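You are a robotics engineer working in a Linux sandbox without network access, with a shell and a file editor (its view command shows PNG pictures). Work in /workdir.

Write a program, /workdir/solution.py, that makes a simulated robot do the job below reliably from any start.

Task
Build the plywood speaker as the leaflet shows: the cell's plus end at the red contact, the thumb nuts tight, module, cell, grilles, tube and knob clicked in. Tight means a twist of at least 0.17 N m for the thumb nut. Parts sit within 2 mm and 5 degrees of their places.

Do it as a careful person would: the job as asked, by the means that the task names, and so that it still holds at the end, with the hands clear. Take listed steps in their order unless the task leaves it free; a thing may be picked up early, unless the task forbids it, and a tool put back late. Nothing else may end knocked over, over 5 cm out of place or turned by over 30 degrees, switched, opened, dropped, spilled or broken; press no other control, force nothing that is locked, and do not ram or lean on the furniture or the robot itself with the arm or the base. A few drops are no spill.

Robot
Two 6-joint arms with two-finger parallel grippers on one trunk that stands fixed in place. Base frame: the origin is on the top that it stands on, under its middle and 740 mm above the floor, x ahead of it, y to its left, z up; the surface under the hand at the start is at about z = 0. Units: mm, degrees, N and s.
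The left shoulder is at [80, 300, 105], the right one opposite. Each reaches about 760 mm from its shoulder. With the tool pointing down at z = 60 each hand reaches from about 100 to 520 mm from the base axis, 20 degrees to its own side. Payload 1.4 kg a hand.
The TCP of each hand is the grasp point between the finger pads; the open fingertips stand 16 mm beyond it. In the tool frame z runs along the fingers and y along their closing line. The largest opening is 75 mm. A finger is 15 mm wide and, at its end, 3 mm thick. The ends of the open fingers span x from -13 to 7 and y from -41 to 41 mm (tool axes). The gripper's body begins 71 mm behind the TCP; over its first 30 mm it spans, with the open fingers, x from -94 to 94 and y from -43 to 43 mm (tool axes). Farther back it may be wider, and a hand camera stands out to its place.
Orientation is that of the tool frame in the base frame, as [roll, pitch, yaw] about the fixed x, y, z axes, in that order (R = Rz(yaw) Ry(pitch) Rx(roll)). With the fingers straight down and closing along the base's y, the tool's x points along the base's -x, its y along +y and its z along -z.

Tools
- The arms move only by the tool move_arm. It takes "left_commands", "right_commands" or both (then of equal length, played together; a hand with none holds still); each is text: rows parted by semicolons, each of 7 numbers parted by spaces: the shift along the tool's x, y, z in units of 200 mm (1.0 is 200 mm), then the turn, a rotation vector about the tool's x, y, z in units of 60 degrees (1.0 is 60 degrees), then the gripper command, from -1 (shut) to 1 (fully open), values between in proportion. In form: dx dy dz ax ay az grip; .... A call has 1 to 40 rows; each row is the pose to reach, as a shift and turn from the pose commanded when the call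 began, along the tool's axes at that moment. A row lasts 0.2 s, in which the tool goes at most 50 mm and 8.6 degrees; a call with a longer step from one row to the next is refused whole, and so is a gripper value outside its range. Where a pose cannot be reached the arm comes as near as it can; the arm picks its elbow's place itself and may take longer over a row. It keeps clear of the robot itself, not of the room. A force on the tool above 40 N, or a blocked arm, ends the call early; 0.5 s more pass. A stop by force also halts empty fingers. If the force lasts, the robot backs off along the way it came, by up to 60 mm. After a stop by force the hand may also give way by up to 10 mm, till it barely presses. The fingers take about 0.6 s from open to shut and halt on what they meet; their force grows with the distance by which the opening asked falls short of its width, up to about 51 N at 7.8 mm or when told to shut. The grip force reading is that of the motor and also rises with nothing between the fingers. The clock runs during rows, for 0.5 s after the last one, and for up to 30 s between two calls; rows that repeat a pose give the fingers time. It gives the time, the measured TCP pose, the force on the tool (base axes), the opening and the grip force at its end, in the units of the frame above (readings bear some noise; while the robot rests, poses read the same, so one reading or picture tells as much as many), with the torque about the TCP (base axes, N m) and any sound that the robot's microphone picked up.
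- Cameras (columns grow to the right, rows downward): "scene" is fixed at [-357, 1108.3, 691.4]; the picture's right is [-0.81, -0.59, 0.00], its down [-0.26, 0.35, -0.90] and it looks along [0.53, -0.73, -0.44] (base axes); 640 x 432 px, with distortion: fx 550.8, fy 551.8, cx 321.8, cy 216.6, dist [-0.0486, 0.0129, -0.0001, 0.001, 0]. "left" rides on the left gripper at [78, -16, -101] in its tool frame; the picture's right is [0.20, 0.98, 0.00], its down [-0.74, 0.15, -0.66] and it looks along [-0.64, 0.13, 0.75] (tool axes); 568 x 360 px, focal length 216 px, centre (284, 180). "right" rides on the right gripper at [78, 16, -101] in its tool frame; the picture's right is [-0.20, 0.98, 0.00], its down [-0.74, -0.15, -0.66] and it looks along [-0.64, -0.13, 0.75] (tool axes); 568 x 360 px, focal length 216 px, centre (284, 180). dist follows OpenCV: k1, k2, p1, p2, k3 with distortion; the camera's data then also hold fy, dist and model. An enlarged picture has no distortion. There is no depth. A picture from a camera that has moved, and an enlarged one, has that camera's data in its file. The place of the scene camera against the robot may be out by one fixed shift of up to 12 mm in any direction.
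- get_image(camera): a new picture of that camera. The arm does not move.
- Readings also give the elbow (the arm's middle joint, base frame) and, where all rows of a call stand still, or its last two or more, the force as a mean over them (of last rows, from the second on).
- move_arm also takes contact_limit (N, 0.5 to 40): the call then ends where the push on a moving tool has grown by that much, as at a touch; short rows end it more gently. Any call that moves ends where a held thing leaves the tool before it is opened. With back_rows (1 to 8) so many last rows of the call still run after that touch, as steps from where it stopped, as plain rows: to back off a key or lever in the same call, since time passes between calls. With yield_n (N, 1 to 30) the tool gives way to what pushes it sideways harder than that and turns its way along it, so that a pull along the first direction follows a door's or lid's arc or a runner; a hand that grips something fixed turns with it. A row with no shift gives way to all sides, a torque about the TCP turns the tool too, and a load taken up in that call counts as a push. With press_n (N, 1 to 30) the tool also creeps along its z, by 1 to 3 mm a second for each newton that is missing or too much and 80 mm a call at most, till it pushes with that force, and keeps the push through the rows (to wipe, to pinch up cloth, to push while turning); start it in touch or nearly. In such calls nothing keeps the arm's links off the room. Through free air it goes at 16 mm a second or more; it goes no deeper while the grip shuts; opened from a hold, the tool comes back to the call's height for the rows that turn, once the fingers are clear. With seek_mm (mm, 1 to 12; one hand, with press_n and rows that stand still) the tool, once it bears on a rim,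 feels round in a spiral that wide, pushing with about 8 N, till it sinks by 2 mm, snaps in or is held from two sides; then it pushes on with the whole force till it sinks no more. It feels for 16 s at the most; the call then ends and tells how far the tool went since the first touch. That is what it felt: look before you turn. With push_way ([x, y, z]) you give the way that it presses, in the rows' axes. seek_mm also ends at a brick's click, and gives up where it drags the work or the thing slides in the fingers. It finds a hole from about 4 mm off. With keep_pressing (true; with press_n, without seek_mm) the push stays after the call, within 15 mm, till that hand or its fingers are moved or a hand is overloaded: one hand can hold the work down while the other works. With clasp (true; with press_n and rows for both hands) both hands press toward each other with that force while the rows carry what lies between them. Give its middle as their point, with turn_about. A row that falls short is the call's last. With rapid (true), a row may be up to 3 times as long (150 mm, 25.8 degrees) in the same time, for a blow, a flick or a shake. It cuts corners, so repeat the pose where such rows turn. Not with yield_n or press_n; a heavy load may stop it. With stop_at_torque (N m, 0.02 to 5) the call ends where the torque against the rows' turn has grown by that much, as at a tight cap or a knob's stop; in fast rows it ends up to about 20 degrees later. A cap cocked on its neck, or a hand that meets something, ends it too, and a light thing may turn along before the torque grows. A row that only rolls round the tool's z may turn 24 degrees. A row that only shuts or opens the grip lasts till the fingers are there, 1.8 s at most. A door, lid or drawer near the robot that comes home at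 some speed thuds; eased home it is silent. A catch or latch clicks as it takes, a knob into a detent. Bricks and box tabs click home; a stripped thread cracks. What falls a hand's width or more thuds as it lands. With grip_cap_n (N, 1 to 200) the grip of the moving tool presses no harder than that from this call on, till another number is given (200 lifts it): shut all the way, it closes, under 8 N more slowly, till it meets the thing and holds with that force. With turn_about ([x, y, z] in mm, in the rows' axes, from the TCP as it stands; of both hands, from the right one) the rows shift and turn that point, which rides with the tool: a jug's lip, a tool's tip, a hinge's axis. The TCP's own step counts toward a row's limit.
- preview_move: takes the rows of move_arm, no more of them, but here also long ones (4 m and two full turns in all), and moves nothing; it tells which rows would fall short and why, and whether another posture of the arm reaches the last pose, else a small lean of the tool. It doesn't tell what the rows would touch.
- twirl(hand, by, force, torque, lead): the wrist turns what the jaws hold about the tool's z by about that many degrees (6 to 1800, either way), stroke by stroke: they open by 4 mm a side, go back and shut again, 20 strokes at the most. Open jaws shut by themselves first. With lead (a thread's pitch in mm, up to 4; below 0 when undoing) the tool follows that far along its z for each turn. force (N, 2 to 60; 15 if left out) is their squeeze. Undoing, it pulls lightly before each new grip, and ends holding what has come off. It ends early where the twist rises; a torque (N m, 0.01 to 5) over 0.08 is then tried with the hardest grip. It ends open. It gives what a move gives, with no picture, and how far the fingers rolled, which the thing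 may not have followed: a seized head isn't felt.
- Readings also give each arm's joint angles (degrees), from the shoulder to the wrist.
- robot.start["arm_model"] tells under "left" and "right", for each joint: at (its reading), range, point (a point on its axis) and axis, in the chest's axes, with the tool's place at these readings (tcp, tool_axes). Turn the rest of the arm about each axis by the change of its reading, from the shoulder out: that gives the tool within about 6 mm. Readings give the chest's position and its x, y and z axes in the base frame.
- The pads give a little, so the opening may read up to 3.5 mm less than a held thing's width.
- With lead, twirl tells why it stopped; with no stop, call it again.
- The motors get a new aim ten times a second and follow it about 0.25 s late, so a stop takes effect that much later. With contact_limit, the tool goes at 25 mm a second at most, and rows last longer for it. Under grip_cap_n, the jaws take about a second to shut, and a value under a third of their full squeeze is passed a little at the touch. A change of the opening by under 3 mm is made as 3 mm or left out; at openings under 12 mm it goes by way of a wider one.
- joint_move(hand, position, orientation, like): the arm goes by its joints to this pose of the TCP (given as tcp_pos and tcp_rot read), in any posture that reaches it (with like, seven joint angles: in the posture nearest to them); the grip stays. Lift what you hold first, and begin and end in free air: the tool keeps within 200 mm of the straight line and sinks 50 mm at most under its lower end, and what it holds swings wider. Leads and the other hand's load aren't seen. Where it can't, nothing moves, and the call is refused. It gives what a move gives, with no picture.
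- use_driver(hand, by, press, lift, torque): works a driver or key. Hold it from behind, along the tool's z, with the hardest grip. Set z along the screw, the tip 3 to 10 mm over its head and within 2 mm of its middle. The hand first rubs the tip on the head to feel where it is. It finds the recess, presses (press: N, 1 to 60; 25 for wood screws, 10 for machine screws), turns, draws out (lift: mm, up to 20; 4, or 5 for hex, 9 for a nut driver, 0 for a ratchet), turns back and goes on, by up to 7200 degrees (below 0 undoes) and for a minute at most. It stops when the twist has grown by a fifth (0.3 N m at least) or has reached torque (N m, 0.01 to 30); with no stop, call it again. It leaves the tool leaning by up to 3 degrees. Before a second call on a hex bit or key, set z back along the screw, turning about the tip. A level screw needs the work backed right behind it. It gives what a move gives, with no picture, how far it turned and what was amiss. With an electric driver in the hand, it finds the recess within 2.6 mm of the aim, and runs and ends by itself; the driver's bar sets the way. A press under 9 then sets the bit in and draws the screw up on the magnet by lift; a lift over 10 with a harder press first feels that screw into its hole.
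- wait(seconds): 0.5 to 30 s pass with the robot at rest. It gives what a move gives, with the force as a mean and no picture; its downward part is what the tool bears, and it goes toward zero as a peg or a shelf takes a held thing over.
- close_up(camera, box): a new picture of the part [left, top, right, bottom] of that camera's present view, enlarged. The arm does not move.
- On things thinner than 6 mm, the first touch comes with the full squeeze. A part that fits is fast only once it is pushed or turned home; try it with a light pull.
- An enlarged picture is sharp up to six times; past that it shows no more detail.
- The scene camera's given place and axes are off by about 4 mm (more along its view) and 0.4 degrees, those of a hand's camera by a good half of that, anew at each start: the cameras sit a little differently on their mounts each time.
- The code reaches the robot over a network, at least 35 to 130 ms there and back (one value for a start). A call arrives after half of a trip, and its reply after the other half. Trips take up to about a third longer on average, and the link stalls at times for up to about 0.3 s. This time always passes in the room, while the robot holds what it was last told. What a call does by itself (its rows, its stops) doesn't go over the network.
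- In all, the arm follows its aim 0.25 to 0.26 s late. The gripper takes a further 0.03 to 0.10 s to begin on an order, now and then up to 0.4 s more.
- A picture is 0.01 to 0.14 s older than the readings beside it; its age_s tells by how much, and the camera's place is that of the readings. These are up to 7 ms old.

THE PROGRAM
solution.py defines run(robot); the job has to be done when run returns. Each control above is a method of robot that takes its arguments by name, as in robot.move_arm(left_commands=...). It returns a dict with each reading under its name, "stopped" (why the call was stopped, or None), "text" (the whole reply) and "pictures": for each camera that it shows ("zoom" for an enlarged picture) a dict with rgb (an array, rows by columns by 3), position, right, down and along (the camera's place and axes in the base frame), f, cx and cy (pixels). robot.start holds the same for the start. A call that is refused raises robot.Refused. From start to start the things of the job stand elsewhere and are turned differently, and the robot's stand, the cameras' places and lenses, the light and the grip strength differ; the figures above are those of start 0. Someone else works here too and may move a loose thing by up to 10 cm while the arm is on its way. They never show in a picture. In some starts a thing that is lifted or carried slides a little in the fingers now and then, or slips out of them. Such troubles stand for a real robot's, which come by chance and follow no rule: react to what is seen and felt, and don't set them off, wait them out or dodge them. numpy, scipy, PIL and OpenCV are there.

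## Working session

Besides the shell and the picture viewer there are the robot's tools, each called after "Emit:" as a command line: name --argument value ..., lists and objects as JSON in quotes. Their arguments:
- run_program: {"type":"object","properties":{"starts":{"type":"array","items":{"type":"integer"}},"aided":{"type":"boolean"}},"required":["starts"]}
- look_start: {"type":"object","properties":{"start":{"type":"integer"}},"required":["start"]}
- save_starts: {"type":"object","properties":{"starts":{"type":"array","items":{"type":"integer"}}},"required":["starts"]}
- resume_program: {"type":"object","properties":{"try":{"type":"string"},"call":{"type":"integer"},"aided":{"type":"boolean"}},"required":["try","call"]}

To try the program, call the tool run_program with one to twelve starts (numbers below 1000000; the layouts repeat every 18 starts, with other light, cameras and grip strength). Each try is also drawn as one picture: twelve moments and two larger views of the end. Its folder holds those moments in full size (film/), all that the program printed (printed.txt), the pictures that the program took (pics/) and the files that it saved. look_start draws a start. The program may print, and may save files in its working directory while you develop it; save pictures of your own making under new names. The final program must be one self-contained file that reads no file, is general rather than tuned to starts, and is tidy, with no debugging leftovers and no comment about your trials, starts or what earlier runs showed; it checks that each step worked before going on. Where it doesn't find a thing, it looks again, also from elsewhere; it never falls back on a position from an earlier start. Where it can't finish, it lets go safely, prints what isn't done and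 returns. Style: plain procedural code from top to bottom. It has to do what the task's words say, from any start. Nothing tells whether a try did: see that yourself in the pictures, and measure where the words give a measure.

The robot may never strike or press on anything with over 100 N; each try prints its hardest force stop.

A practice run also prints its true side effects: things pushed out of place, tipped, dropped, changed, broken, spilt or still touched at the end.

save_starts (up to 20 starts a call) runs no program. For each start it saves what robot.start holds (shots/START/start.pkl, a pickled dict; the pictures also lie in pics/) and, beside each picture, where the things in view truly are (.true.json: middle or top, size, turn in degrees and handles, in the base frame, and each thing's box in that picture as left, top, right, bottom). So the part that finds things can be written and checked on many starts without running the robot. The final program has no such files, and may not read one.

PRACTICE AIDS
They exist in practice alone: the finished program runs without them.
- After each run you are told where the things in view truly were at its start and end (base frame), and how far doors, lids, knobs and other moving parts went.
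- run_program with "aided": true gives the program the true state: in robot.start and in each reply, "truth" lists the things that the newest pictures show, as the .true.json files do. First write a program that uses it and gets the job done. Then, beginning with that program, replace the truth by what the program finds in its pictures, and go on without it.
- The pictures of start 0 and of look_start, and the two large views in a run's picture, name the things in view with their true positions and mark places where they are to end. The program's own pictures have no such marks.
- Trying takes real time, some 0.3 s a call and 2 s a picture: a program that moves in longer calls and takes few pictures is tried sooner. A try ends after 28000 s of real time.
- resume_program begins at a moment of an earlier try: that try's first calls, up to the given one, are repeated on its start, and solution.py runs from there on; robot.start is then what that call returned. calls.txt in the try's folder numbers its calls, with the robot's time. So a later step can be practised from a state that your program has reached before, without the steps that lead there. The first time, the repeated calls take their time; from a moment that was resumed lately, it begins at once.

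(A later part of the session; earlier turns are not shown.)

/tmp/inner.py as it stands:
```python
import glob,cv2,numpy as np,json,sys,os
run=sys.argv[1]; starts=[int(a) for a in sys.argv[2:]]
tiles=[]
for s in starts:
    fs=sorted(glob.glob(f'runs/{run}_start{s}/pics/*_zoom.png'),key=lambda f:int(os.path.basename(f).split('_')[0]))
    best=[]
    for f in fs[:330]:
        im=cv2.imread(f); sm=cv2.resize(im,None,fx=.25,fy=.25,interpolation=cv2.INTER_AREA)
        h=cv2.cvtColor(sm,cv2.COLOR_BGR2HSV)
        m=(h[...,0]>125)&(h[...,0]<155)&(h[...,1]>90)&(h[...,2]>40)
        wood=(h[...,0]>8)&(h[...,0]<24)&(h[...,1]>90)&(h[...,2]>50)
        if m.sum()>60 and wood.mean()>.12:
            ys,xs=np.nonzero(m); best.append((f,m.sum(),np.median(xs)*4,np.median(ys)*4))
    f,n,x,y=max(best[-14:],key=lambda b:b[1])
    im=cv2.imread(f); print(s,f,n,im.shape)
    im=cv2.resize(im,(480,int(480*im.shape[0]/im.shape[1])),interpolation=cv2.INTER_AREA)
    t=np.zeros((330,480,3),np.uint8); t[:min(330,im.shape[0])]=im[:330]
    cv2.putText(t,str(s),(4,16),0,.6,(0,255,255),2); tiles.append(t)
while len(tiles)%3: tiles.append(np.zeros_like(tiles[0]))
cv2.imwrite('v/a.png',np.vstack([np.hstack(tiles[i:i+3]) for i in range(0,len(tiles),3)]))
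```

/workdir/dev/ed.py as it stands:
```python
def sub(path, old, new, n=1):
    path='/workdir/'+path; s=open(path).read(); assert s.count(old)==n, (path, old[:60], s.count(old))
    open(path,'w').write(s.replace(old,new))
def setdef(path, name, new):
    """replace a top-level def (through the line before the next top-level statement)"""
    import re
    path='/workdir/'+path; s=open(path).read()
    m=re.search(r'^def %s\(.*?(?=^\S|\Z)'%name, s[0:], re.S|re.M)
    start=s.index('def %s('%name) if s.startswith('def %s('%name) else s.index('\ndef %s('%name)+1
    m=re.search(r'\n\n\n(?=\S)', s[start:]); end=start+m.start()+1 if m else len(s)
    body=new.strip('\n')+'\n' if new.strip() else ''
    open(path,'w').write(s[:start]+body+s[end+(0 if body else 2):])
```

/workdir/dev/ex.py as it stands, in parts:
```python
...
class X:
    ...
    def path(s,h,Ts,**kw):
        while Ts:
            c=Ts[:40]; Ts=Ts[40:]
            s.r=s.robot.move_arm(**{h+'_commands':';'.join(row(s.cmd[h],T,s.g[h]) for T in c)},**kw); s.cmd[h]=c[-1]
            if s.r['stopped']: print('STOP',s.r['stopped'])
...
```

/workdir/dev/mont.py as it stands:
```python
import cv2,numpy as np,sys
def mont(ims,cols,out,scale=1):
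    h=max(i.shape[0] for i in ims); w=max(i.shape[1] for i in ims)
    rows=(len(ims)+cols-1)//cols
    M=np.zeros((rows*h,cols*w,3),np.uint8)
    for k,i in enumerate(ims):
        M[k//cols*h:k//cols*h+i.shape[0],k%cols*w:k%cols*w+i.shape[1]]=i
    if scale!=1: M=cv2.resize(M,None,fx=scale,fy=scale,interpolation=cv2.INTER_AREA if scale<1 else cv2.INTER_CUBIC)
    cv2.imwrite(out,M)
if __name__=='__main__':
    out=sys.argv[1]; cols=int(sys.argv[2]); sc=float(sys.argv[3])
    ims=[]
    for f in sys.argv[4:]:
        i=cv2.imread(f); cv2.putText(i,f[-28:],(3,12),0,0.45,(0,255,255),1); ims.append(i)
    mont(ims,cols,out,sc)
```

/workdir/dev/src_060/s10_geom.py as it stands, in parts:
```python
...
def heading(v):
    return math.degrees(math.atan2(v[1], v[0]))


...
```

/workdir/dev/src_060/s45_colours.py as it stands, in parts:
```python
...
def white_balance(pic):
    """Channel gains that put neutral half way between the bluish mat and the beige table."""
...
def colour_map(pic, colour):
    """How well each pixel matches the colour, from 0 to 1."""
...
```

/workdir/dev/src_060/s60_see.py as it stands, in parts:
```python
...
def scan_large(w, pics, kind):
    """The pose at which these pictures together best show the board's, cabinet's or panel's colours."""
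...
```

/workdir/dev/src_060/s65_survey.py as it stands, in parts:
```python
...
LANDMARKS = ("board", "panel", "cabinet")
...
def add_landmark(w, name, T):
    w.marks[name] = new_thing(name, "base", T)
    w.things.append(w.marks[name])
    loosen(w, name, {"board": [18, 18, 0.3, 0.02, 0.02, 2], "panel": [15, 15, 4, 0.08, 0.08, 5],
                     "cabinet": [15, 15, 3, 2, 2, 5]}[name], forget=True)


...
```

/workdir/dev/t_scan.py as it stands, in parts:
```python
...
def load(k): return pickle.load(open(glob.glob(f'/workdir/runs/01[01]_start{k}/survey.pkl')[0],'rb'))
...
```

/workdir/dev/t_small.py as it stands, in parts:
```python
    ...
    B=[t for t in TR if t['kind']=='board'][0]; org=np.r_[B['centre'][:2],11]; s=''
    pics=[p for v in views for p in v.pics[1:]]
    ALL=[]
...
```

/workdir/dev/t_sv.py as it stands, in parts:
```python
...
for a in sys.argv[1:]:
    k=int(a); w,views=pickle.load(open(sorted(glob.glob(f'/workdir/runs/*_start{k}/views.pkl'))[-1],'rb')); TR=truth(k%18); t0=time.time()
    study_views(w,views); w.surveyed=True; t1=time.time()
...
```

```bash
cd /workdir/dev; export OMP_NUM_THREADS=1; cat > /tmp/d211.py <<'E'
import sys; sys.path.insert(0,'/workdir/dev')
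from lib import *
w,views=pickle.load(open('/workdir/runs/061_start211/views.pkl','rb'))
print({h:a.balance for h,a in w.arms.items()})
rows=[]
for k in (0,1,5,6,7,11):
    p=views[k].pics[0]
    bal=np.clip(p['rgb']*p['balance'],0,255).astype(np.uint8)[...,::-1]
    g=lambda c:cv2.cvtColor((colour_map(p,c)*255).astype(np.uint8),cv2.COLOR_GRAY2BGR)
    rows.append(cv2.resize(np.hstack([bal,g('wood'),g('mat'),g('plain')])[:260],None,fx=.62,fy=.62,interpolation=cv2.INTER_AREA))
    print(k,white_balance(p))
cv2.imwrite('/workdir/v/a.png',np.vstack(rows))
for name in LANDMARKS:
    for sel,tag in ((views,'both'),(views[:6],'left'),(views[6:],'right')):
        T=scan_large(w,[v.pics[0] for v in sel],name); print(name,tag,T[:3,3],heading(T[:3,0]))
    add_landmark(w,name,scan_large(w,[v.pics[0] for v in views],name))
E
python3 /tmp/d211.py
```

```text
{'left': array([0.95, 1.01, 1.04], dtype=float32), 'right': array([1.05, 0.97, 0.99], dtype=float32)}
0 [0.95 1.01 1.04]
1 [0.97 1.01 1.03]
5 [1.03 1.01 0.96]
6 [1.05 0.97 0.99]
7 [1.05 0.97 0.98]
11 [1.15 0.98 0.89]
board both [234. 206.  11.] -3.0000000000000004
board left [ 196. -156.   11.] -3.0000000000000004
board right [214. -20.  11.] 0.0
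panel both [350.  20.  26.] 90.0
panel left [350.  14.  26.] 87.0
panel right [350.  30.  26.] 90.00000000000001
cabinet both [100. 110.  71.] 0.0
cabinet left [ 506. -162.   71.] 144.0
cabinet right [508. 160.  71.] 36.0
```

View /workdir/v/a.png

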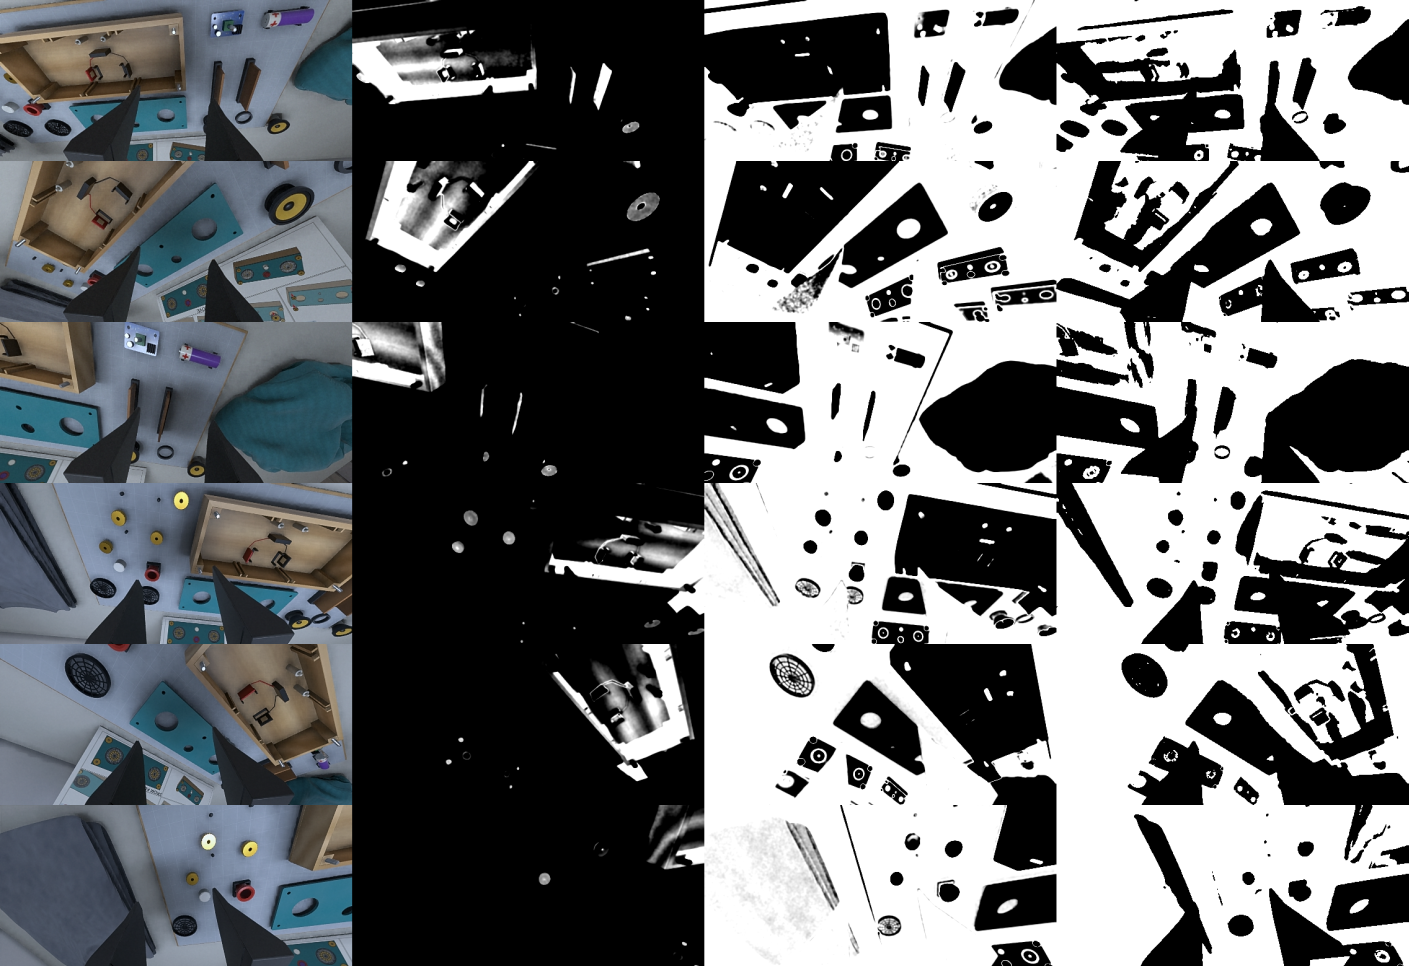

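```bash
cd /workdir/dev; export OMP_NUM_THREADS=1; cat > /tmp/wb.py <<'E'
import sys; sys.path.insert(0,'/workdir/dev')
from lib import *
import os
def first(pic):
    logs = np.log(cv2.GaussianBlur(pic["rgb"].astype(np.float32), (0, 0), 2)[:200].reshape(-1, 3) + 4)
    tints = logs - logs.mean(1, keepdims=True)
    plain = (np.abs(tints).max(1) < 0.2) & (logs.mean(1) > np.percentile(logs.mean(1), 45))
    t = tints[plain][np.argsort(tints[plain, 2] - tints[plain, 0])]; s=len(t)//5
    c=t[:,2]-t[:,0]
    return np.median(c[:s]),np.median(c[-s:])
P={}
for d in sorted(glob.glob('/workdir/runs/*_start*')):
    k=int(d.split('start')[-1].split('_')[0])
    for h in('left','right'):
        fs=sorted(glob.glob(d+f'/pics/*_{h}.png'),key=lambda f:int(os.path.basename(f).split('_')[0]))
        fs=[f for f in fs if not os.path.basename(f).startswith('000')]
        run=int(os.path.basename(d)[:3])
        if run<36 or len(fs)<6 or not open(d+'/calls.txt').readline().strip().endswith('joint_move'): continue
        n=int(os.path.basename(fs[0]).split('_')[0])
        if (h=='left' and n>8) or (h=='right' and not 30<n<40): continue
        P[k,h]=[dict(rgb=cv2.imread(f)[:210,:,::-1].copy()) for f in fs[:6]]
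pickle.dump(P,open('/tmp/wbP.pkl','wb'))
rows=sorted(((first(p[0])[1]-first(p[0])[0],k,first(p[0])) for k,p in P.items()))
print(len(rows)); print(np.percentile([r[0] for r in rows],[0,5,25,50,75,90,95,100]))
for r in rows[:4]+rows[-22:]: print('%.3f'%r[0],r[1],np.round(r[2],2))
E
time python3 /tmp/wb.py
```

```text
80
[0.12 0.13 0.13 0.14 0.14 0.15 0.27 0.54]
0.125 (207, 'left') [-0.14 -0.02]
0.126 (144, 'left') [-0.1   0.03]
0.126 (181, 'right') [-0.21 -0.08]
0.127 (216, 'left') [-0.02  0.11]
0.140 (215, 'left') [-0.13  0.01]
0.140 (189, 'right') [-0.15 -0.01]
0.140 (148, 'right') [-0.21 -0.07]
0.141 (186, 'left') [-0.15 -0.01]
0.142 (146, 'right') [-0.21 -0.07]
0.142 (209, 'left') [-0.26 -0.12]
0.143 (164, 'left') [-0.17 -0.03]
0.144 (209, 'right') [-0.14  0.  ]
0.144 (148, 'left') [-0.19 -0.04]
0.144 (132, 'left') [-0.2  -0.06]
0.146 (131, 'right') [-0.07  0.08]
0.146 (163, 'right') [-0.11  0.04]
0.147 (182, 'left') [-0.09  0.06]
0.148 (188, 'left') [-0.29 -0.14]
0.153 (145, 'left') [-0.12  0.03]
0.154 (146, 'left') [-0.22 -0.06]
0.155 (127, 'left') [-0.09  0.07]
0.268 (215, 'right') [-0.18  0.09]
0.268 (145, 'right') [-0.21  0.06]
0.353 (127, 'right') [-0.28  0.07]
0.457 (211, 'left') [-0.32  0.14]
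0.541 (211, 'right') [-0.21  0.33]
real	0m9.932s
user	0m8.847s
sys	0m0.566s
```

```bash
cd /workdir/dev; export OMP_NUM_THREADS=1; cat > /tmp/wb2.py <<'E'
import sys; sys.path.insert(0,'/workdir/dev')
from lib import *
P=pickle.load(open('/tmp/wbP.pkl','rb'))
def wb(pic,lim=0.3,near=0.12,full=False):
    logs = np.log(cv2.GaussianBlur(pic["rgb"].astype(np.float32), (0, 0), 2)[:200].reshape(-1, 3) + 4)
    tints = (logs - logs.mean(1, keepdims=True))[logs.mean(1) > np.percentile(logs.mean(1), 45)]
    tints = tints[np.argsort(tints[:, 2] - tints[:, 0])]
    pale = tints[np.abs(tints).max(1) < lim]
    mat = np.median(pale[len(pale) // 2:], axis=0)
    plain = tints[np.abs(tints - mat).max(1) < near]
    share = len(plain) // 5
    a,b=np.median(plain[:share], axis=0),np.median(plain[-share:], axis=0)
    return (b[2]-b[0]-a[2]+a[0]) if full else np.exp(-(a+b) / 2)
cool=lambda g:float(np.log(g[2]/g[0]))
for lim,near in((.3,.12),(.3,.1),(.25,.12),(.35,.12),(.3,.14)):
    d={k:np.log(wb(p[0],lim,near)/white_balance(p[0])) for k,p in P.items()}
    sp=[wb(p[0],lim,near,True) for p in P.values()]
    o=sorted(d,key=lambda k:-np.abs(d[k]).max())
    print(lim,near,'spread',np.round(np.percentile(sp,[0,5,50,95,100]),3).tolist(),'changes',[(k,round(float(np.abs(d[k]).max()),3)) for k in o[:8]])
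    out=[]
    for fn in (white_balance,lambda p:wb(p,lim,near)):
      e=[]
      for k,p in list(P.items())[::2]+[((211,'right'),P[211,'right'])]:
        base=np.log(wb(p[0],lim,near))
        for c in (-.3,-.15,0,.15,.3):
            # recast so that the neutral point has coolness c
            g=np.exp(base+np.array([-c/2,0,c/2])); q=dict(rgb=np.clip(p[0]['rgb']*g,0,255))
            try: e.append((c,abs(cool(fn(q))+c)))
            except Exception: e.append((c,9))
      e=np.array(e); out.append([round(float(np.nanmax(e[e[:,0]==c,1])),3) for c in (-.3,-.15,0,.15,.3)])
    print('   worst error under casts: old',out[0],'new',out[1],flush=True)
print('casts seen',np.percentile([-cool(wb(p[0])) for p in P.values()],[0,5,50,95,100]))
E
time python3 /tmp/wb2.py
```

```text
0.3 0.12 spread [0.124, 0.125, 0.133, 0.146, 0.153] changes [((211, 'right'), 0.107), ((211, 'left'), 0.081), ((127, 'right'), 0.056), ((215, 'right'), 0.036), ((145, 'right'), 0.034), ((163, 'right'), 0.005), ((127, 'left'), 0.002), ((139, 'left'), 0.002)]
   worst error under casts: old [0.017, 0.012, 0.044, 0.202, 0.234] new [0.016, 0.012, 0.008, 0.012, 0.016]
0.3 0.1 spread [0.124, 0.125, 0.132, 0.145, 0.152] changes [((211, 'right'), 0.107), ((211, 'left'), 0.081), ((127, 'right'), 0.056), ((215, 'right'), 0.037), ((145, 'right'), 0.034), ((163, 'right'), 0.005), ((127, 'left'), 0.003), ((139, 'left'), 0.002)]
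   worst error under casts: old [0.017, 0.011, 0.042, 0.202, 0.235] new [0.016, 0.012, 0.008, 0.012, 0.016]
0.25 0.12 spread [0.124, 0.125, 0.133, 0.146, 0.153] changes [((211, 'right'), 0.107), ((211, 'left'), 0.081), ((127, 'right'), 0.056), ((215, 'right'), 0.036), ((145, 'right'), 0.034), ((163, 'right'), 0.005), ((127, 'left'), 0.002), ((139, 'left'), 0.002)]
   worst error under casts: old [0.017, 0.012, 0.044, 0.202, 0.234] new [0.016, 0.012, 0.008, 0.012, 0.016]
0.35 0.12 spread [0.124, 0.125, 0.133, 0.146, 0.153] changes [((211, 'right'), 0.107), ((211, 'left'), 0.081), ((127, 'right'), 0.056), ((215, 'right'), 0.036), ((145, 'right'), 0.034), ((163, 'right'), 0.005), ((127, 'left'), 0.002), ((139, 'left'), 0.002)]
   worst error under casts: old [0.017, 0.012, 0.044, 0.202, 0.234] new [0.016, 0.012, 0.008, 0.012, 0.016]
0.3 0.14 spread [0.125, 0.126, 0.134, 0.146, 0.154] changes [((211, 'right'), 0.107), ((211, 'left'), 0.08), ((127, 'right'), 0.056), ((215, 'right'), 0.036), ((145, 'right'), 0.033), ((163, 'right'), 0.005), ((139, 'left'), 0.002), ((127, 'left'), 0.002)]
   worst error under casts: old [0.017, 0.012, 0.045, 0.201, 0.234] new [0.016, 0.012, 0.008, 0.012, 0.016]
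casts seen [-0.21 -0.19 -0.07  0.04  0.26]
real	1m34.192s
user	1m33.516s
sys	0m0.606s
```

```bash
cd /workdir/dev; export OMP_NUM_THREADS=1; python3 - <<'E'
import sys; sys.path.insert(0,'/workdir/dev')
from ed import setdef
setdef('/workdir/src/s45_colours.py','white_balance','''def white_balance(pic):
    """Channel gains that put neutral half way between the bluish mat and the beige table.

    In cool light plywood looks pale too, so only tints that are near the mat's own count as plain."""
    logs = np.log(cv2.GaussianBlur(pic["rgb"].astype(np.float32), (0, 0), 2)[:200].reshape(-1, 3) + 4)
    tints = (logs - logs.mean(1, keepdims=True))[logs.mean(1) > np.percentile(logs.mean(1), 45)]
    tints = tints[np.argsort(tints[:, 2] - tints[:, 0])]
    pale = tints[np.abs(tints).max(1) < 0.3]
    mat = np.median(pale[len(pale) // 2:], axis=0)
    plain = tints[np.abs(tints - mat).max(1) < 0.12]
    share = len(plain) // 5
    return np.exp(-(np.median(plain[:share], axis=0) + np.median(plain[-share:], axis=0)) / 2)
''')
E
cd /workdir; python3 dev/build.py; diff dev/solution_060.py solution.py; cp solution.py dev/solution_062.py
sed 's|; TR=truth(k%18); t0=time.time()|; TR=truth(k%18); t0=time.time(); rebalance(w,views)|; s|^import sys|import sys\ndef rebalance(w,views):\n    for h,a in w.arms.items():\n        vs=[v for v in views if v.hand==h]; a.balance=white_balance(vs[0].pics[0])\n        for v in vs:\n            for p in v.pics: p["balance"]=a.balance; p.pop("colours",0)|; /pickle.dump/d' dev/t_sv.py > dev/t_svb.py
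cd dev; ls ../runs/*_start{127,145}/views.pkl; (timeout 200 python3 t_svb.py 211 > /tmp/o1 2>&1 &  timeout 200 python3 t_svb.py 127 > /tmp/o2 2>&1; wait); cat /tmp/o1 /tmp/o2
```

```text
2822 lines 131819 bytes
../runs/052_start127/views.pkl
../runs/054_start145/views.pkl
Traceback (most recent call last):
  File "<stdin>", line 3, in <module>
  File "/workdir/dev/ed.py", line 7, in setdef
    path='/workdir/'+path; s=open(path).read()
                             ~~~~^^^^^^
FileNotFoundError: [Errno 2] No such file or directory: '/workdir//workdir/src/s45_colours.py'
```

```bash
cd /workdir/dev; export OMP_NUM_THREADS=1 OPENBLAS_NUM_THREADS=1; python3 - <<'E'
import sys; sys.path.insert(0,'/workdir/dev')
from ed import setdef
setdef('src/s45_colours.py','white_balance','''def white_balance(pic):
    """Channel gains that put neutral half way between the bluish mat and the beige table.

    In cool light plywood looks pale too, so only tints that are near the mat's own count as plain."""
    logs = np.log(cv2.GaussianBlur(pic["rgb"].astype(np.float32), (0, 0), 2)[:200].reshape(-1, 3) + 4)
    tints = (logs - logs.mean(1, keepdims=True))[logs.mean(1) > np.percentile(logs.mean(1), 45)]
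    tints = tints[np.argsort(tints[:, 2] - tints[:, 0])]
    pale = tints[np.abs(tints).max(1) < 0.3]
    mat = np.median(pale[len(pale) // 2:], axis=0)
    plain = tints[np.abs(tints - mat).max(1) < 0.12]
    share = len(plain) // 5
    return np.exp(-(np.median(plain[:share], axis=0) + np.median(plain[-share:], axis=0)) / 2)
''')
E
cd /workdir; python3 dev/build.py; diff dev/solution_060.py solution.py; cp solution.py dev/solution_062.py
cd dev; sed -i 's|^    pics=\[p for v in views|    print(k,"landmarks",s,flush=True)\n&|' t_svb.py
(timeout 150 python3 t_svb.py 211 > /tmp/o1 2>&1 &  timeout 150 python3 t_svb.py 127 > /tmp/o2 2>&1; wait); cat /tmp/o1 /tmp/o2; ps aux --sort=-%cpu | head -4
```

```text
2826 lines 132012 bytes
805c805,807
<     """Channel gains that put neutral half way between the bluish mat and the beige table."""
---
>     """Channel gains that put neutral half way between the bluish mat and the beige table.
> 
>     In cool light plywood looks pale too, so only tints that are near the mat's own count as plain."""
807,811c809,815
<     tints = logs - logs.mean(1, keepdims=True)
<     plain = (np.abs(tints).max(1) < 0.2) & (logs.mean(1) > np.percentile(logs.mean(1), 45))
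<     tints = tints[plain][np.argsort(tints[plain, 2] - tints[plain, 0])]
<     share = len(tints) // 5
<     return np.exp(-(np.median(tints[:share], axis=0) + np.median(tints[-share:], axis=0)) / 2)
---
>     tints = (logs - logs.mean(1, keepdims=True))[logs.mean(1) > np.percentile(logs.mean(1), 45)]
>     tints = tints[np.argsort(tints[:, 2] - tints[:, 0])]
>     pale = tints[np.abs(tints).max(1) < 0.3]
>     mat = np.median(pale[len(pale) // 2:], axis=0)
>     plain = tints[np.abs(tints - mat).max(1) < 0.12]
>     share = len(plain) // 5
>     return np.exp(-(np.median(plain[:share], axis=0) + np.median(plain[-share:], axis=0)) / 2)
211 landmarks  cab 1/0 pan 0/0
127 landmarks  cab 1/-0 pan 0/-0
USER       PID %CPU %MEM    VSZ   RSS TTY      STAT START   TIME COMMAND
root       430  1.1  0.0      0     0 ?        I    07:40   7:24 [kdamond.0]
root         1  0.8  0.3  66068 13644 ?        S<Ll 07:40   5:17 /process_api --firecracker-init --addr 0.0.0.0:2024 --max-ws-buffer-size 32768 --block-local-connections --log-vsock-port 5002 --control-vsock-port 5001 --listen-vsock-port 2024 --tcp-readiness-only --auth-required
```

```bash
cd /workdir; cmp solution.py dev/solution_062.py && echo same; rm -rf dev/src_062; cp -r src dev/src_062
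```

```text
same
```

Emit:
run_program --starts '[217,218,219,220]'

```text
start 217: the program ran to its end; ended at 1939 s after 1325 calls; force stops 0; side effects: none; picture: runs/062_start217/film.png
truly, at the start (base frame, mm): speaker cabinet middle [210.0, -27.0, 49.0], turned -90.0 degrees; speaker front panel middle [360.0, -27.0, 24.0], turned -90.0 degrees; partition middle [290.0, 173.0, 34.0], turned -90.0 degrees; loudspeaker driver middle [398.0, 173.0, 28.0], turned -90.0 degrees; partition middle [290.0, 233.0, 34.0], turned -90.0 degrees; loudspeaker driver middle [438.0, 286.0, 28.0], turned -133.0 degrees; amplifier module middle [180.0, 178.0, 39.0], turned -90.0 degrees; rechargeable cell middle [143.0, 279.0, 20.0], turned 110.0 degrees; thumb nut middle [178.0, -190.0, 19.0], turned 67.0 degrees; thumb nut middle [230.0, -227.0, 19.0], turned -90.0 degrees; thumb nut middle [146.0, -265.0, 19.0], turned 126.0 degrees; thumb nut middle [212.0, -279.0, 19.0], turned -180.0 degrees; grille middle [390.0, -232.0, 16.0], turned -90.0 degrees; grille middle [416.0, -345.0, 16.0], turned 65.0 degrees; bass tube middle [300.0, -232.0, 26.0], turned -90.0 degrees; round knob middle [300.0, -302.0, 19.0], turned -90.0 degrees
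truly, at the end (base frame, mm): speaker cabinet middle [192.0, 3.0, 49.0], turned -89.0 degrees; speaker front panel middle [192.0, 4.0, 73.0], turned -89.0 degrees; partition middle [193.0, -41.0, 48.0], turned 91.0 degrees; loudspeaker driver middle [193.0, -80.0, 65.0], turned 101.0 degrees; loudspeaker driver middle [191.0, 87.0, 65.0], turned 168.0 degrees; rechargeable cell middle [214.0, 3.0, 36.0], turned -90.0 degrees; thumb nut middle [150.0, 125.0, 83.0], turned 19.0 degrees; thumb nut middle [230.0, 127.0, 83.0], turned -89.0 degrees; thumb nut middle [154.0, -120.0, 83.0], turned 52.0 degrees; thumb nut middle [234.0, -119.0, 83.0], turned -173.0 degrees; grille middle [193.0, -80.0, 81.0], turned -9.0 degrees; grille middle [190.0, 88.0, 81.0], turned -103.0 degrees; bass tube middle [214.0, 4.0, 69.0], turned -159.0 degrees; round knob middle [168.0, 3.0, 86.0], turned -19.0 degrees; teal t-shirt middle [244.0, 487.0, 36.0], its own corners (two of the hem, then the upper outer ends) [[189.0, 442.0, 1.0], [226.0, 558.0, 1.0], [167.0, 487.0, 4.0], [268.0, 407.0, 1.0]], the middle of its top edge [203.0, 407.0, 22.0], 14% lying open; folded grey t-shirt middle [314.0, -591.0, 29.0], turned -89.0 degrees
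in its place: cell
in its place: module
in its place: partition
in its place: partition
in its place: panel
trouble: the speaker is not where it was
in its place: nut
in its place: nut
in its place: nut
in its place: nut
in its place: driver
in its place: driver
in its place: grille
in its place: grille
in its place: knob
in its place: tube

start 218: the program ran to its end; ended at 1929 s after 1439 calls; force stops 0; side effects: none; picture: runs/062_start218/film.png
truly, at the start (base frame, mm): speaker cabinet middle [210.0, 23.0, 49.0], turned -90.0 degrees; speaker front panel middle [360.0, 23.0, 24.0], turned -90.0 degrees; partition middle [290.0, 223.0, 34.0], turned -90.0 degrees; loudspeaker driver middle [398.0, 223.0, 28.0], turned -90.0 degrees; partition middle [290.0, 283.0, 34.0], turned -90.0 degrees; loudspeaker driver middle [405.0, 419.0, 20.0], turned -179.0 degrees; amplifier module middle [180.0, 228.0, 39.0], turned -90.0 degrees; rechargeable cell middle [180.0, 318.0, 22.0], turned -90.0 degrees; thumb nut middle [148.0, -193.0, 19.0], turned 126.0 degrees; thumb nut middle [226.0, -154.0, 19.0], turned -113.0 degrees; thumb nut middle [144.0, -236.0, 19.0], turned -80.0 degrees; thumb nut middle [199.0, -236.0, 19.0], turned 50.0 degrees; grille middle [390.0, -182.0, 16.0], turned -90.0 degrees; grille middle [371.0, -270.0, 16.0], turned -171.0 degrees; bass tube middle [319.0, -207.0, 26.0], turned 2.0 degrees; round knob middle [300.0, -252.0, 19.0], turned -90.0 degrees
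truly, at the end (base frame, mm): speaker cabinet middle [198.0, 12.0, 49.0], turned -88.0 degrees; speaker front panel middle [198.0, 11.0, 73.0], turned -88.0 degrees; partition middle [199.0, -31.0, 48.0], turned 92.0 degrees; loudspeaker driver middle [202.0, -72.0, 65.0], turned 92.0 degrees; loudspeaker driver middle [195.0, 95.0, 65.0], turned 35.0 degrees; thumb nut middle [233.0, 137.0, 83.0], turned -32.0 degrees; thumb nut middle [153.0, 133.0, 83.0], turned 95.0 degrees; thumb nut middle [162.0, -112.0, 83.0], turned -166.0 degrees; thumb nut middle [242.0, -109.0, 83.0], turned 26.0 degrees; grille middle [202.0, -72.0, 81.0], turned -38.0 degrees; grille middle [195.0, 95.0, 81.0], turned 1.0 degrees; bass tube middle [220.0, 12.0, 69.0], turned 154.0 degrees; round knob middle [174.0, 11.0, 86.0], turned -129.0 degrees; teal t-shirt middle [244.0, 537.0, 36.0], its own corners (two of the hem, then the upper outer ends) [[189.0, 492.0, 1.0], [226.0, 608.0, 1.0], [167.0, 537.0, 4.0], [268.0, 457.0, 1.0]], the middle of its top edge [203.0, 457.0, 22.0], 14% lying open; folded grey t-shirt middle [314.0, -541.0, 29.0], turned -89.0 degrees; folded grey t-shirt middle [331.0, -536.0, 9.0], turned -91.0 degrees
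in its place: cell
in its place: module
in its place: partition
trouble: stopped in row 7 (left hand): the held thing left the tool; the commanded pose is now the measured one
in its place: partition
in its place: panel
in its place: nut
in its place: nut
in its place: nut
in its place: nut
in its place: driver
in its place: driver
in its place: grille
in its place: grille
in its place: knob
in its place: tube

start 219: the program ran to its end; ended at 1960 s after 1421 calls; force stops 0; side effects: none; picture: runs/062_start219/film.png
truly, at the start (base frame, mm): speaker cabinet middle [260.0, -30.0, 49.0], turned -90.0 degrees; speaker front panel middle [410.0, -29.0, 24.0], turned -90.0 degrees; partition middle [340.0, 170.0, 34.0], turned -90.0 degrees; loudspeaker driver middle [448.0, 171.0, 28.0], turned -90.0 degrees; partition middle [339.0, 230.0, 34.0], turned -90.0 degrees; loudspeaker driver middle [488.0, 369.0, 21.0], turned 11.0 degrees; amplifier module middle [230.0, 175.0, 39.0], turned -90.0 degrees; rechargeable cell middle [191.0, 269.0, 20.0], turned 123.0 degrees; thumb nut middle [226.0, -230.0, 19.0], turned -90.0 degrees; thumb nut middle [281.0, -230.0, 19.0], turned -90.0 degrees; thumb nut middle [213.0, -324.0, 19.0], turned 78.0 degrees; thumb nut middle [290.0, -336.0, 19.0], turned -94.0 degrees; grille middle [437.0, -212.0, 16.0], turned 81.0 degrees; grille middle [508.0, -358.0, 14.0], turned -137.0 degrees; bass tube middle [351.0, -235.0, 26.0], turned -90.0 degrees; round knob middle [352.0, -305.0, 19.0], turned -90.0 degrees
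truly, at the end (base frame, mm): speaker cabinet middle [246.0, 3.0, 49.0], turned -90.0 degrees; speaker front panel middle [247.0, 3.0, 73.0], turned -90.0 degrees; loudspeaker driver middle [246.0, -81.0, 65.0], turned -121.0 degrees; loudspeaker driver middle [247.0, 86.0, 65.0], turned 11.0 degrees; amplifier module middle [222.0, 3.0, 69.0], turned -90.0 degrees; thumb nut middle [207.0, 126.0, 83.0], turned -167.0 degrees; thumb nut middle [287.0, 126.0, 83.0], turned -18.0 degrees; thumb nut middle [206.0, -120.0, 83.0], turned 148.0 degrees; thumb nut middle [286.0, -120.0, 83.0], turned -129.0 degrees; grille middle [246.0, -81.0, 81.0], turned 140.0 degrees; grille middle [247.0, 87.0, 81.0], turned -62.0 degrees; bass tube middle [269.0, 2.0, 69.0], turned 58.0 degrees; round knob middle [222.0, 3.0, 86.0], turned -91.0 degrees; teal t-shirt middle [294.0, 487.0, 36.0], its own corners (two of the hem, then the upper outer ends) [[239.0, 442.0, 1.0], [276.0, 558.0, 1.0], [217.0, 487.0, 4.0], [318.0, 407.0, 1.0]], the middle of its top edge [253.0, 407.0, 22.0], 14% lying open; folded grey t-shirt middle [364.0, -591.0, 29.0], turned -89.0 degrees; folded grey t-shirt middle [381.0, -586.0, 9.0], turned -91.0 degrees
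in its place: cell
in its place: module
in its place: partition
in its place: partition
in its place: panel
in its place: nut
in its place: nut
in its place: nut
in its place: nut
in its place: driver
in its place: driver
in its place: grille
in its place: grille
in its place: knob
in its place: tube

start 220: the program ran to its end; ended at 1772 s after 1287 calls; force stops 0; side effects: none; picture: runs/062_start220/film.png
truly, at the start (base frame, mm): speaker cabinet middle [209.0, -40.0, 49.0], turned -122.0 degrees; speaker front panel middle [410.0, -27.0, 24.0], turned -90.0 degrees; partition middle [340.0, 173.0, 34.0], turned -90.0 degrees; loudspeaker driver middle [448.0, 173.0, 28.0], turned -90.0 degrees; partition middle [340.0, 233.0, 34.0], turned -90.0 degrees; loudspeaker driver middle [401.0, 278.0, 28.0], turned 103.0 degrees; amplifier module middle [230.0, 178.0, 39.0], turned -90.0 degrees; rechargeable cell middle [230.0, 268.0, 22.0], turned -90.0 degrees; thumb nut middle [280.0, -227.0, 19.0], turned -90.0 degrees; thumb nut middle [216.0, -304.0, 19.0], turned -45.0 degrees; thumb nut middle [263.0, -337.0, 19.0], turned 96.0 degrees; grille middle [440.0, -232.0, 16.0], turned -90.0 degrees; grille middle [440.0, -322.0, 16.0], turned -90.0 degrees; bass tube middle [350.0, -232.0, 26.0], turned -90.0 degrees; round knob middle [350.0, -302.0, 19.0], turned -90.0 degrees; teal t-shirt middle [294.0, 487.0, 36.0], its own corners (two of the hem, then the upper outer ends) [[239.0, 442.0, 1.0], [276.0, 558.0, 1.0], [217.0, 487.0, 4.0], [318.0, 407.0, 1.0]], the middle of its top edge [253.0, 407.0, 22.0], 14% lying open
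truly, at the end (base frame, mm): speaker cabinet middle [241.0, 2.0, 49.0], turned -90.0 degrees; speaker front panel middle [241.0, 1.0, 73.0], turned -90.0 degrees; partition middle [242.0, -42.0, 48.0], turned -90.0 degrees; loudspeaker driver middle [241.0, 85.0, 65.0], turned 53.0 degrees; thumb nut middle [282.0, 125.0, 83.0], turned 61.0 degrees; thumb nut middle [202.0, 125.0, 83.0], turned -39.0 degrees; thumb nut middle [201.0, -121.0, 83.0], turned -26.0 degrees; grille middle [241.0, -83.0, 81.0], turned -110.0 degrees; grille middle [241.0, 85.0, 81.0], turned 90.0 degrees; bass tube middle [263.0, 1.0, 69.0], turned 70.0 degrees; round knob middle [217.0, 2.0, 86.0], turned -140.0 degrees; teal t-shirt middle [294.0, 487.0, 36.0], its own corners (two of the hem, then the upper outer ends) [[239.0, 442.0, 1.0], [276.0, 558.0, 1.0], [217.0, 487.0, 4.0], [318.0, 407.0, 1.0]], the middle of its top edge [253.0, 407.0, 22.0], 14% lying open; folded grey t-shirt middle [364.0, -591.0, 29.0], turned -89.0 degrees; folded grey t-shirt middle [381.0, -586.0, 9.0], turned -91.0 degrees; banana plug middle [74.0, 598.0, 6.0], turned 180.0 degrees; banana plug middle [154.0, -652.0, 6.0], turned 0.0 degrees
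in its place: cell
in its place: module
in its place: partition
in its place: partition
in its place: panel
in its place: nut
in its place: nut
trouble: the nut is not where it was
in its place: nut
in its place: nut
in its place: driver
in its place: driver
in its place: grille
in its place: grille
in its place: knob
in its place: tube
```

```bash
cd /workdir; export OMP_NUM_THREADS=1; cat > /tmp/chk62.py <<'E'
import numpy as np
exec(open('/tmp/chk60.py').read().split('exec(')[0])
D={k:v for k,v in D.items()}
D.update({
217:dict(cab=(192,3,49,-89),panel=[(192,4,73)],driver=[(193,-80,65),(191,87,65)],cell=[(214,3,36)],nut=[(150,125,83),(230,127,83),(154,-120,83),(234,-119,83)],grille=[(193,-80,81),(190,88,81)],tube=[(214,4,69)],knob=[(168,3,86)]),
218:dict(cab=(198,12,49,-88),panel=[(198,11,73)],driver=[(202,-72,65),(195,95,65)],nut=[(233,137,83),(153,133,83),(162,-112,83),(242,-109,83)],grille=[(202,-72,81),(195,95,81)],tube=[(220,12,69)],knob=[(174,11,86)]),
219:dict(cab=(246,3,49,-90),panel=[(247,3,73)],driver=[(246,-81,65),(247,86,65)],module=[(222,3,69)],nut=[(207,126,83),(287,126,83),(206,-120,83),(286,-120,83)],grille=[(246,-81,81),(247,87,81)],tube=[(269,2,69)],knob=[(222,3,86)]),
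220:dict(cab=(241,2,49,-90),panel=[(241,1,73)],driver=[(241,85,65)],nut=[(282,125,83),(202,125,83),(201,-121,83)],grille=[(241,-83,81),(241,85,81)],tube=[(263,1,69)],knob=[(217,2,86)]),
})
N=dict(panel=[(0,0,24)],driver=[(84,0,16),(-84,0,16)],module=[(0,-24,20)],cell=[(0,22,-13)],nut=[(a*123,b*40,34) for a in(1,-1) for b in (1,-1)],grille=[(84,0,32),(-84,0,32)],tube=[(0,22,20)],knob=[(0,-24,37)])
rot=lambda a:np.array([[np.cos(a),-np.sin(a),0],[np.sin(a),np.cos(a),0],[0,0,1]])
for s,d in D.items():
    # the cabinet's pose is given rounded to 1 mm and 1 degree: refine it within that rounding from the studs (nuts)
    def errs(k,c,a): return [min((rot(np.radians(a)).T@(np.array(p)-c)-n for n in N[k]),key=np.linalg.norm) for p in d[k]]
    g=np.arange(-.5,.51,.25)
    c,a=min(((np.array(d['cab'][:3])+[x,y,0],round(d['cab'][3])+t) for x in g for y in g for t in g),key=lambda ca:np.square(errs('nut',*ca)).sum())
    e=np.vstack([errs(k,c,a) for k in N if k in d]); print(s,'worst xy %.1f z %.0f'%(np.hypot(e[:,0],e[:,1]).max(),np.abs(e[:,2]).max()))
E
timeout 60 python3 /tmp/chk62.py; timeout 90 python3 /tmp/inner.py 062 217 218 219 220; cp v/a.png v/pol62.png
python3 - <<'E'
import cv2,numpy as np
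t=[]
for r,s in [('062',217),('062',218),('062',219),('062',220)]:
    im=cv2.imread(f'/workdir/runs/{r}_start{s}/film.png')[600:]; t.append(cv2.resize(im,None,fx=.75,fy=.75,interpolation=cv2.INTER_AREA))
cv2.imwrite('/workdir/v/end62.png',np.vstack([np.hstack(t[:2]),np.hstack(t[2:])]))
E
cmp solution.py runs/062_start217/solution.py && echo "solution.py is the file that was run"; grep -n "^import\|^from" solution.py
```

```text
207 worst xy 1.0 z 0
208 worst xy 1.0 z 0
209 worst xy 1.2 z 0
210 worst xy 1.5 z 0
212 worst xy 1.4 z 0
213 worst xy 1.0 z 0
214 worst xy 0.9 z 0
215 worst xy 1.4 z 0
216 worst xy 1.0 z 0
217 worst xy 0.9 z 0
218 worst xy 1.4 z 0
219 worst xy 1.0 z 0
220 worst xy 1.3 z 0
217 runs/062_start217/pics/282_zoom.png 851 (360, 568, 3)
218 runs/062_start218/pics/231_zoom.png 494 (360, 568, 3)
219 runs/062_start219/pics/220_zoom.png 887 (360, 568, 3)
220 runs/062_start220/pics/181_zoom.png 869 (360, 568, 3)
solution.py is the file that was run
2:import copy
3:import itertools
4:import math
5:import re
6:from types import SimpleNamespace
8:import cv2
9:import numpy as np
10:from scipy.spatial import ConvexHull
11:from scipy.spatial.transform import Rotation
```

View /workdir/v/pol62.png

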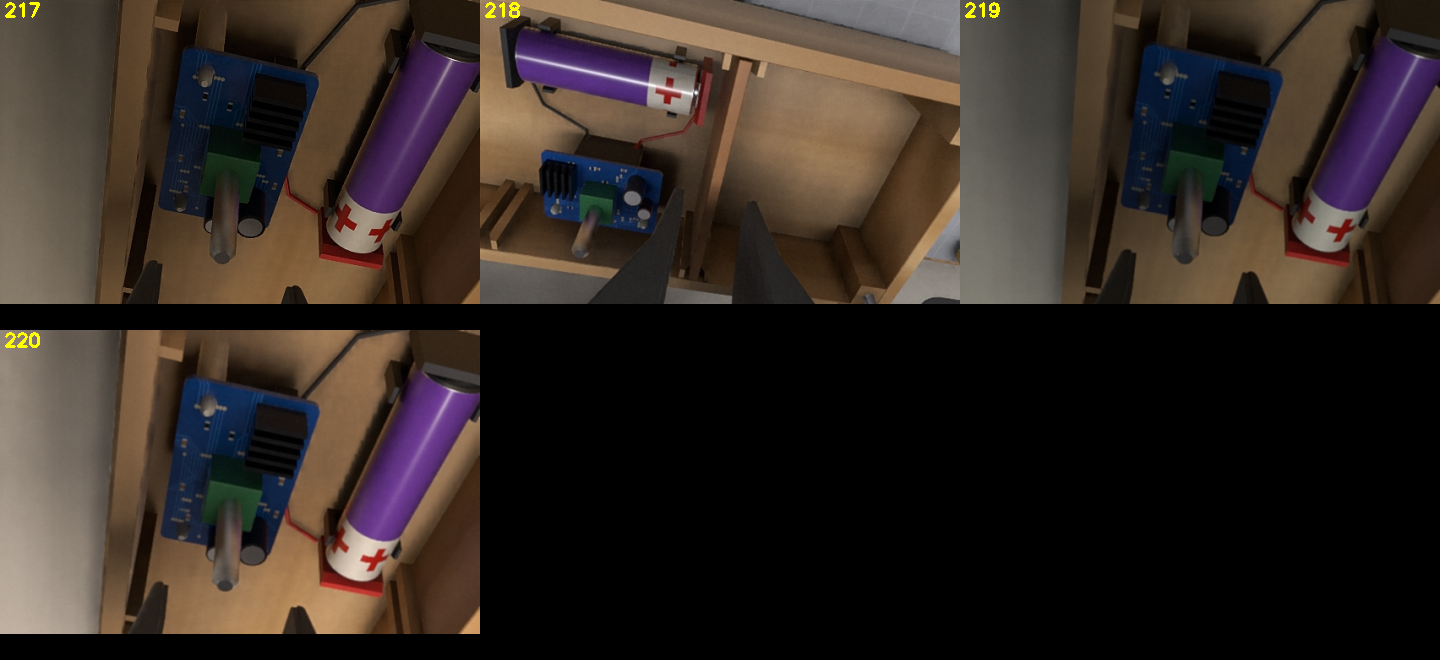

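View /workdir/v/end62.png

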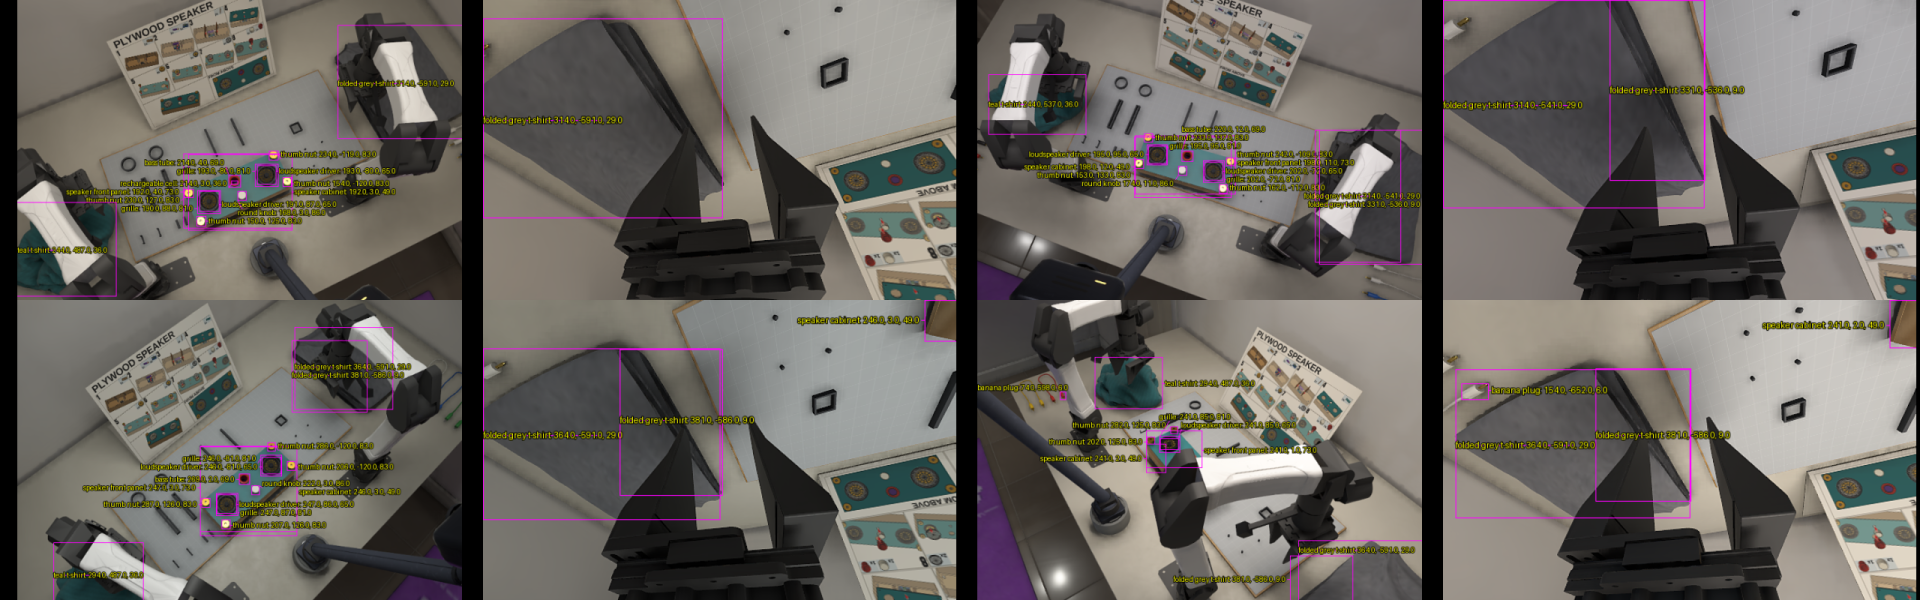

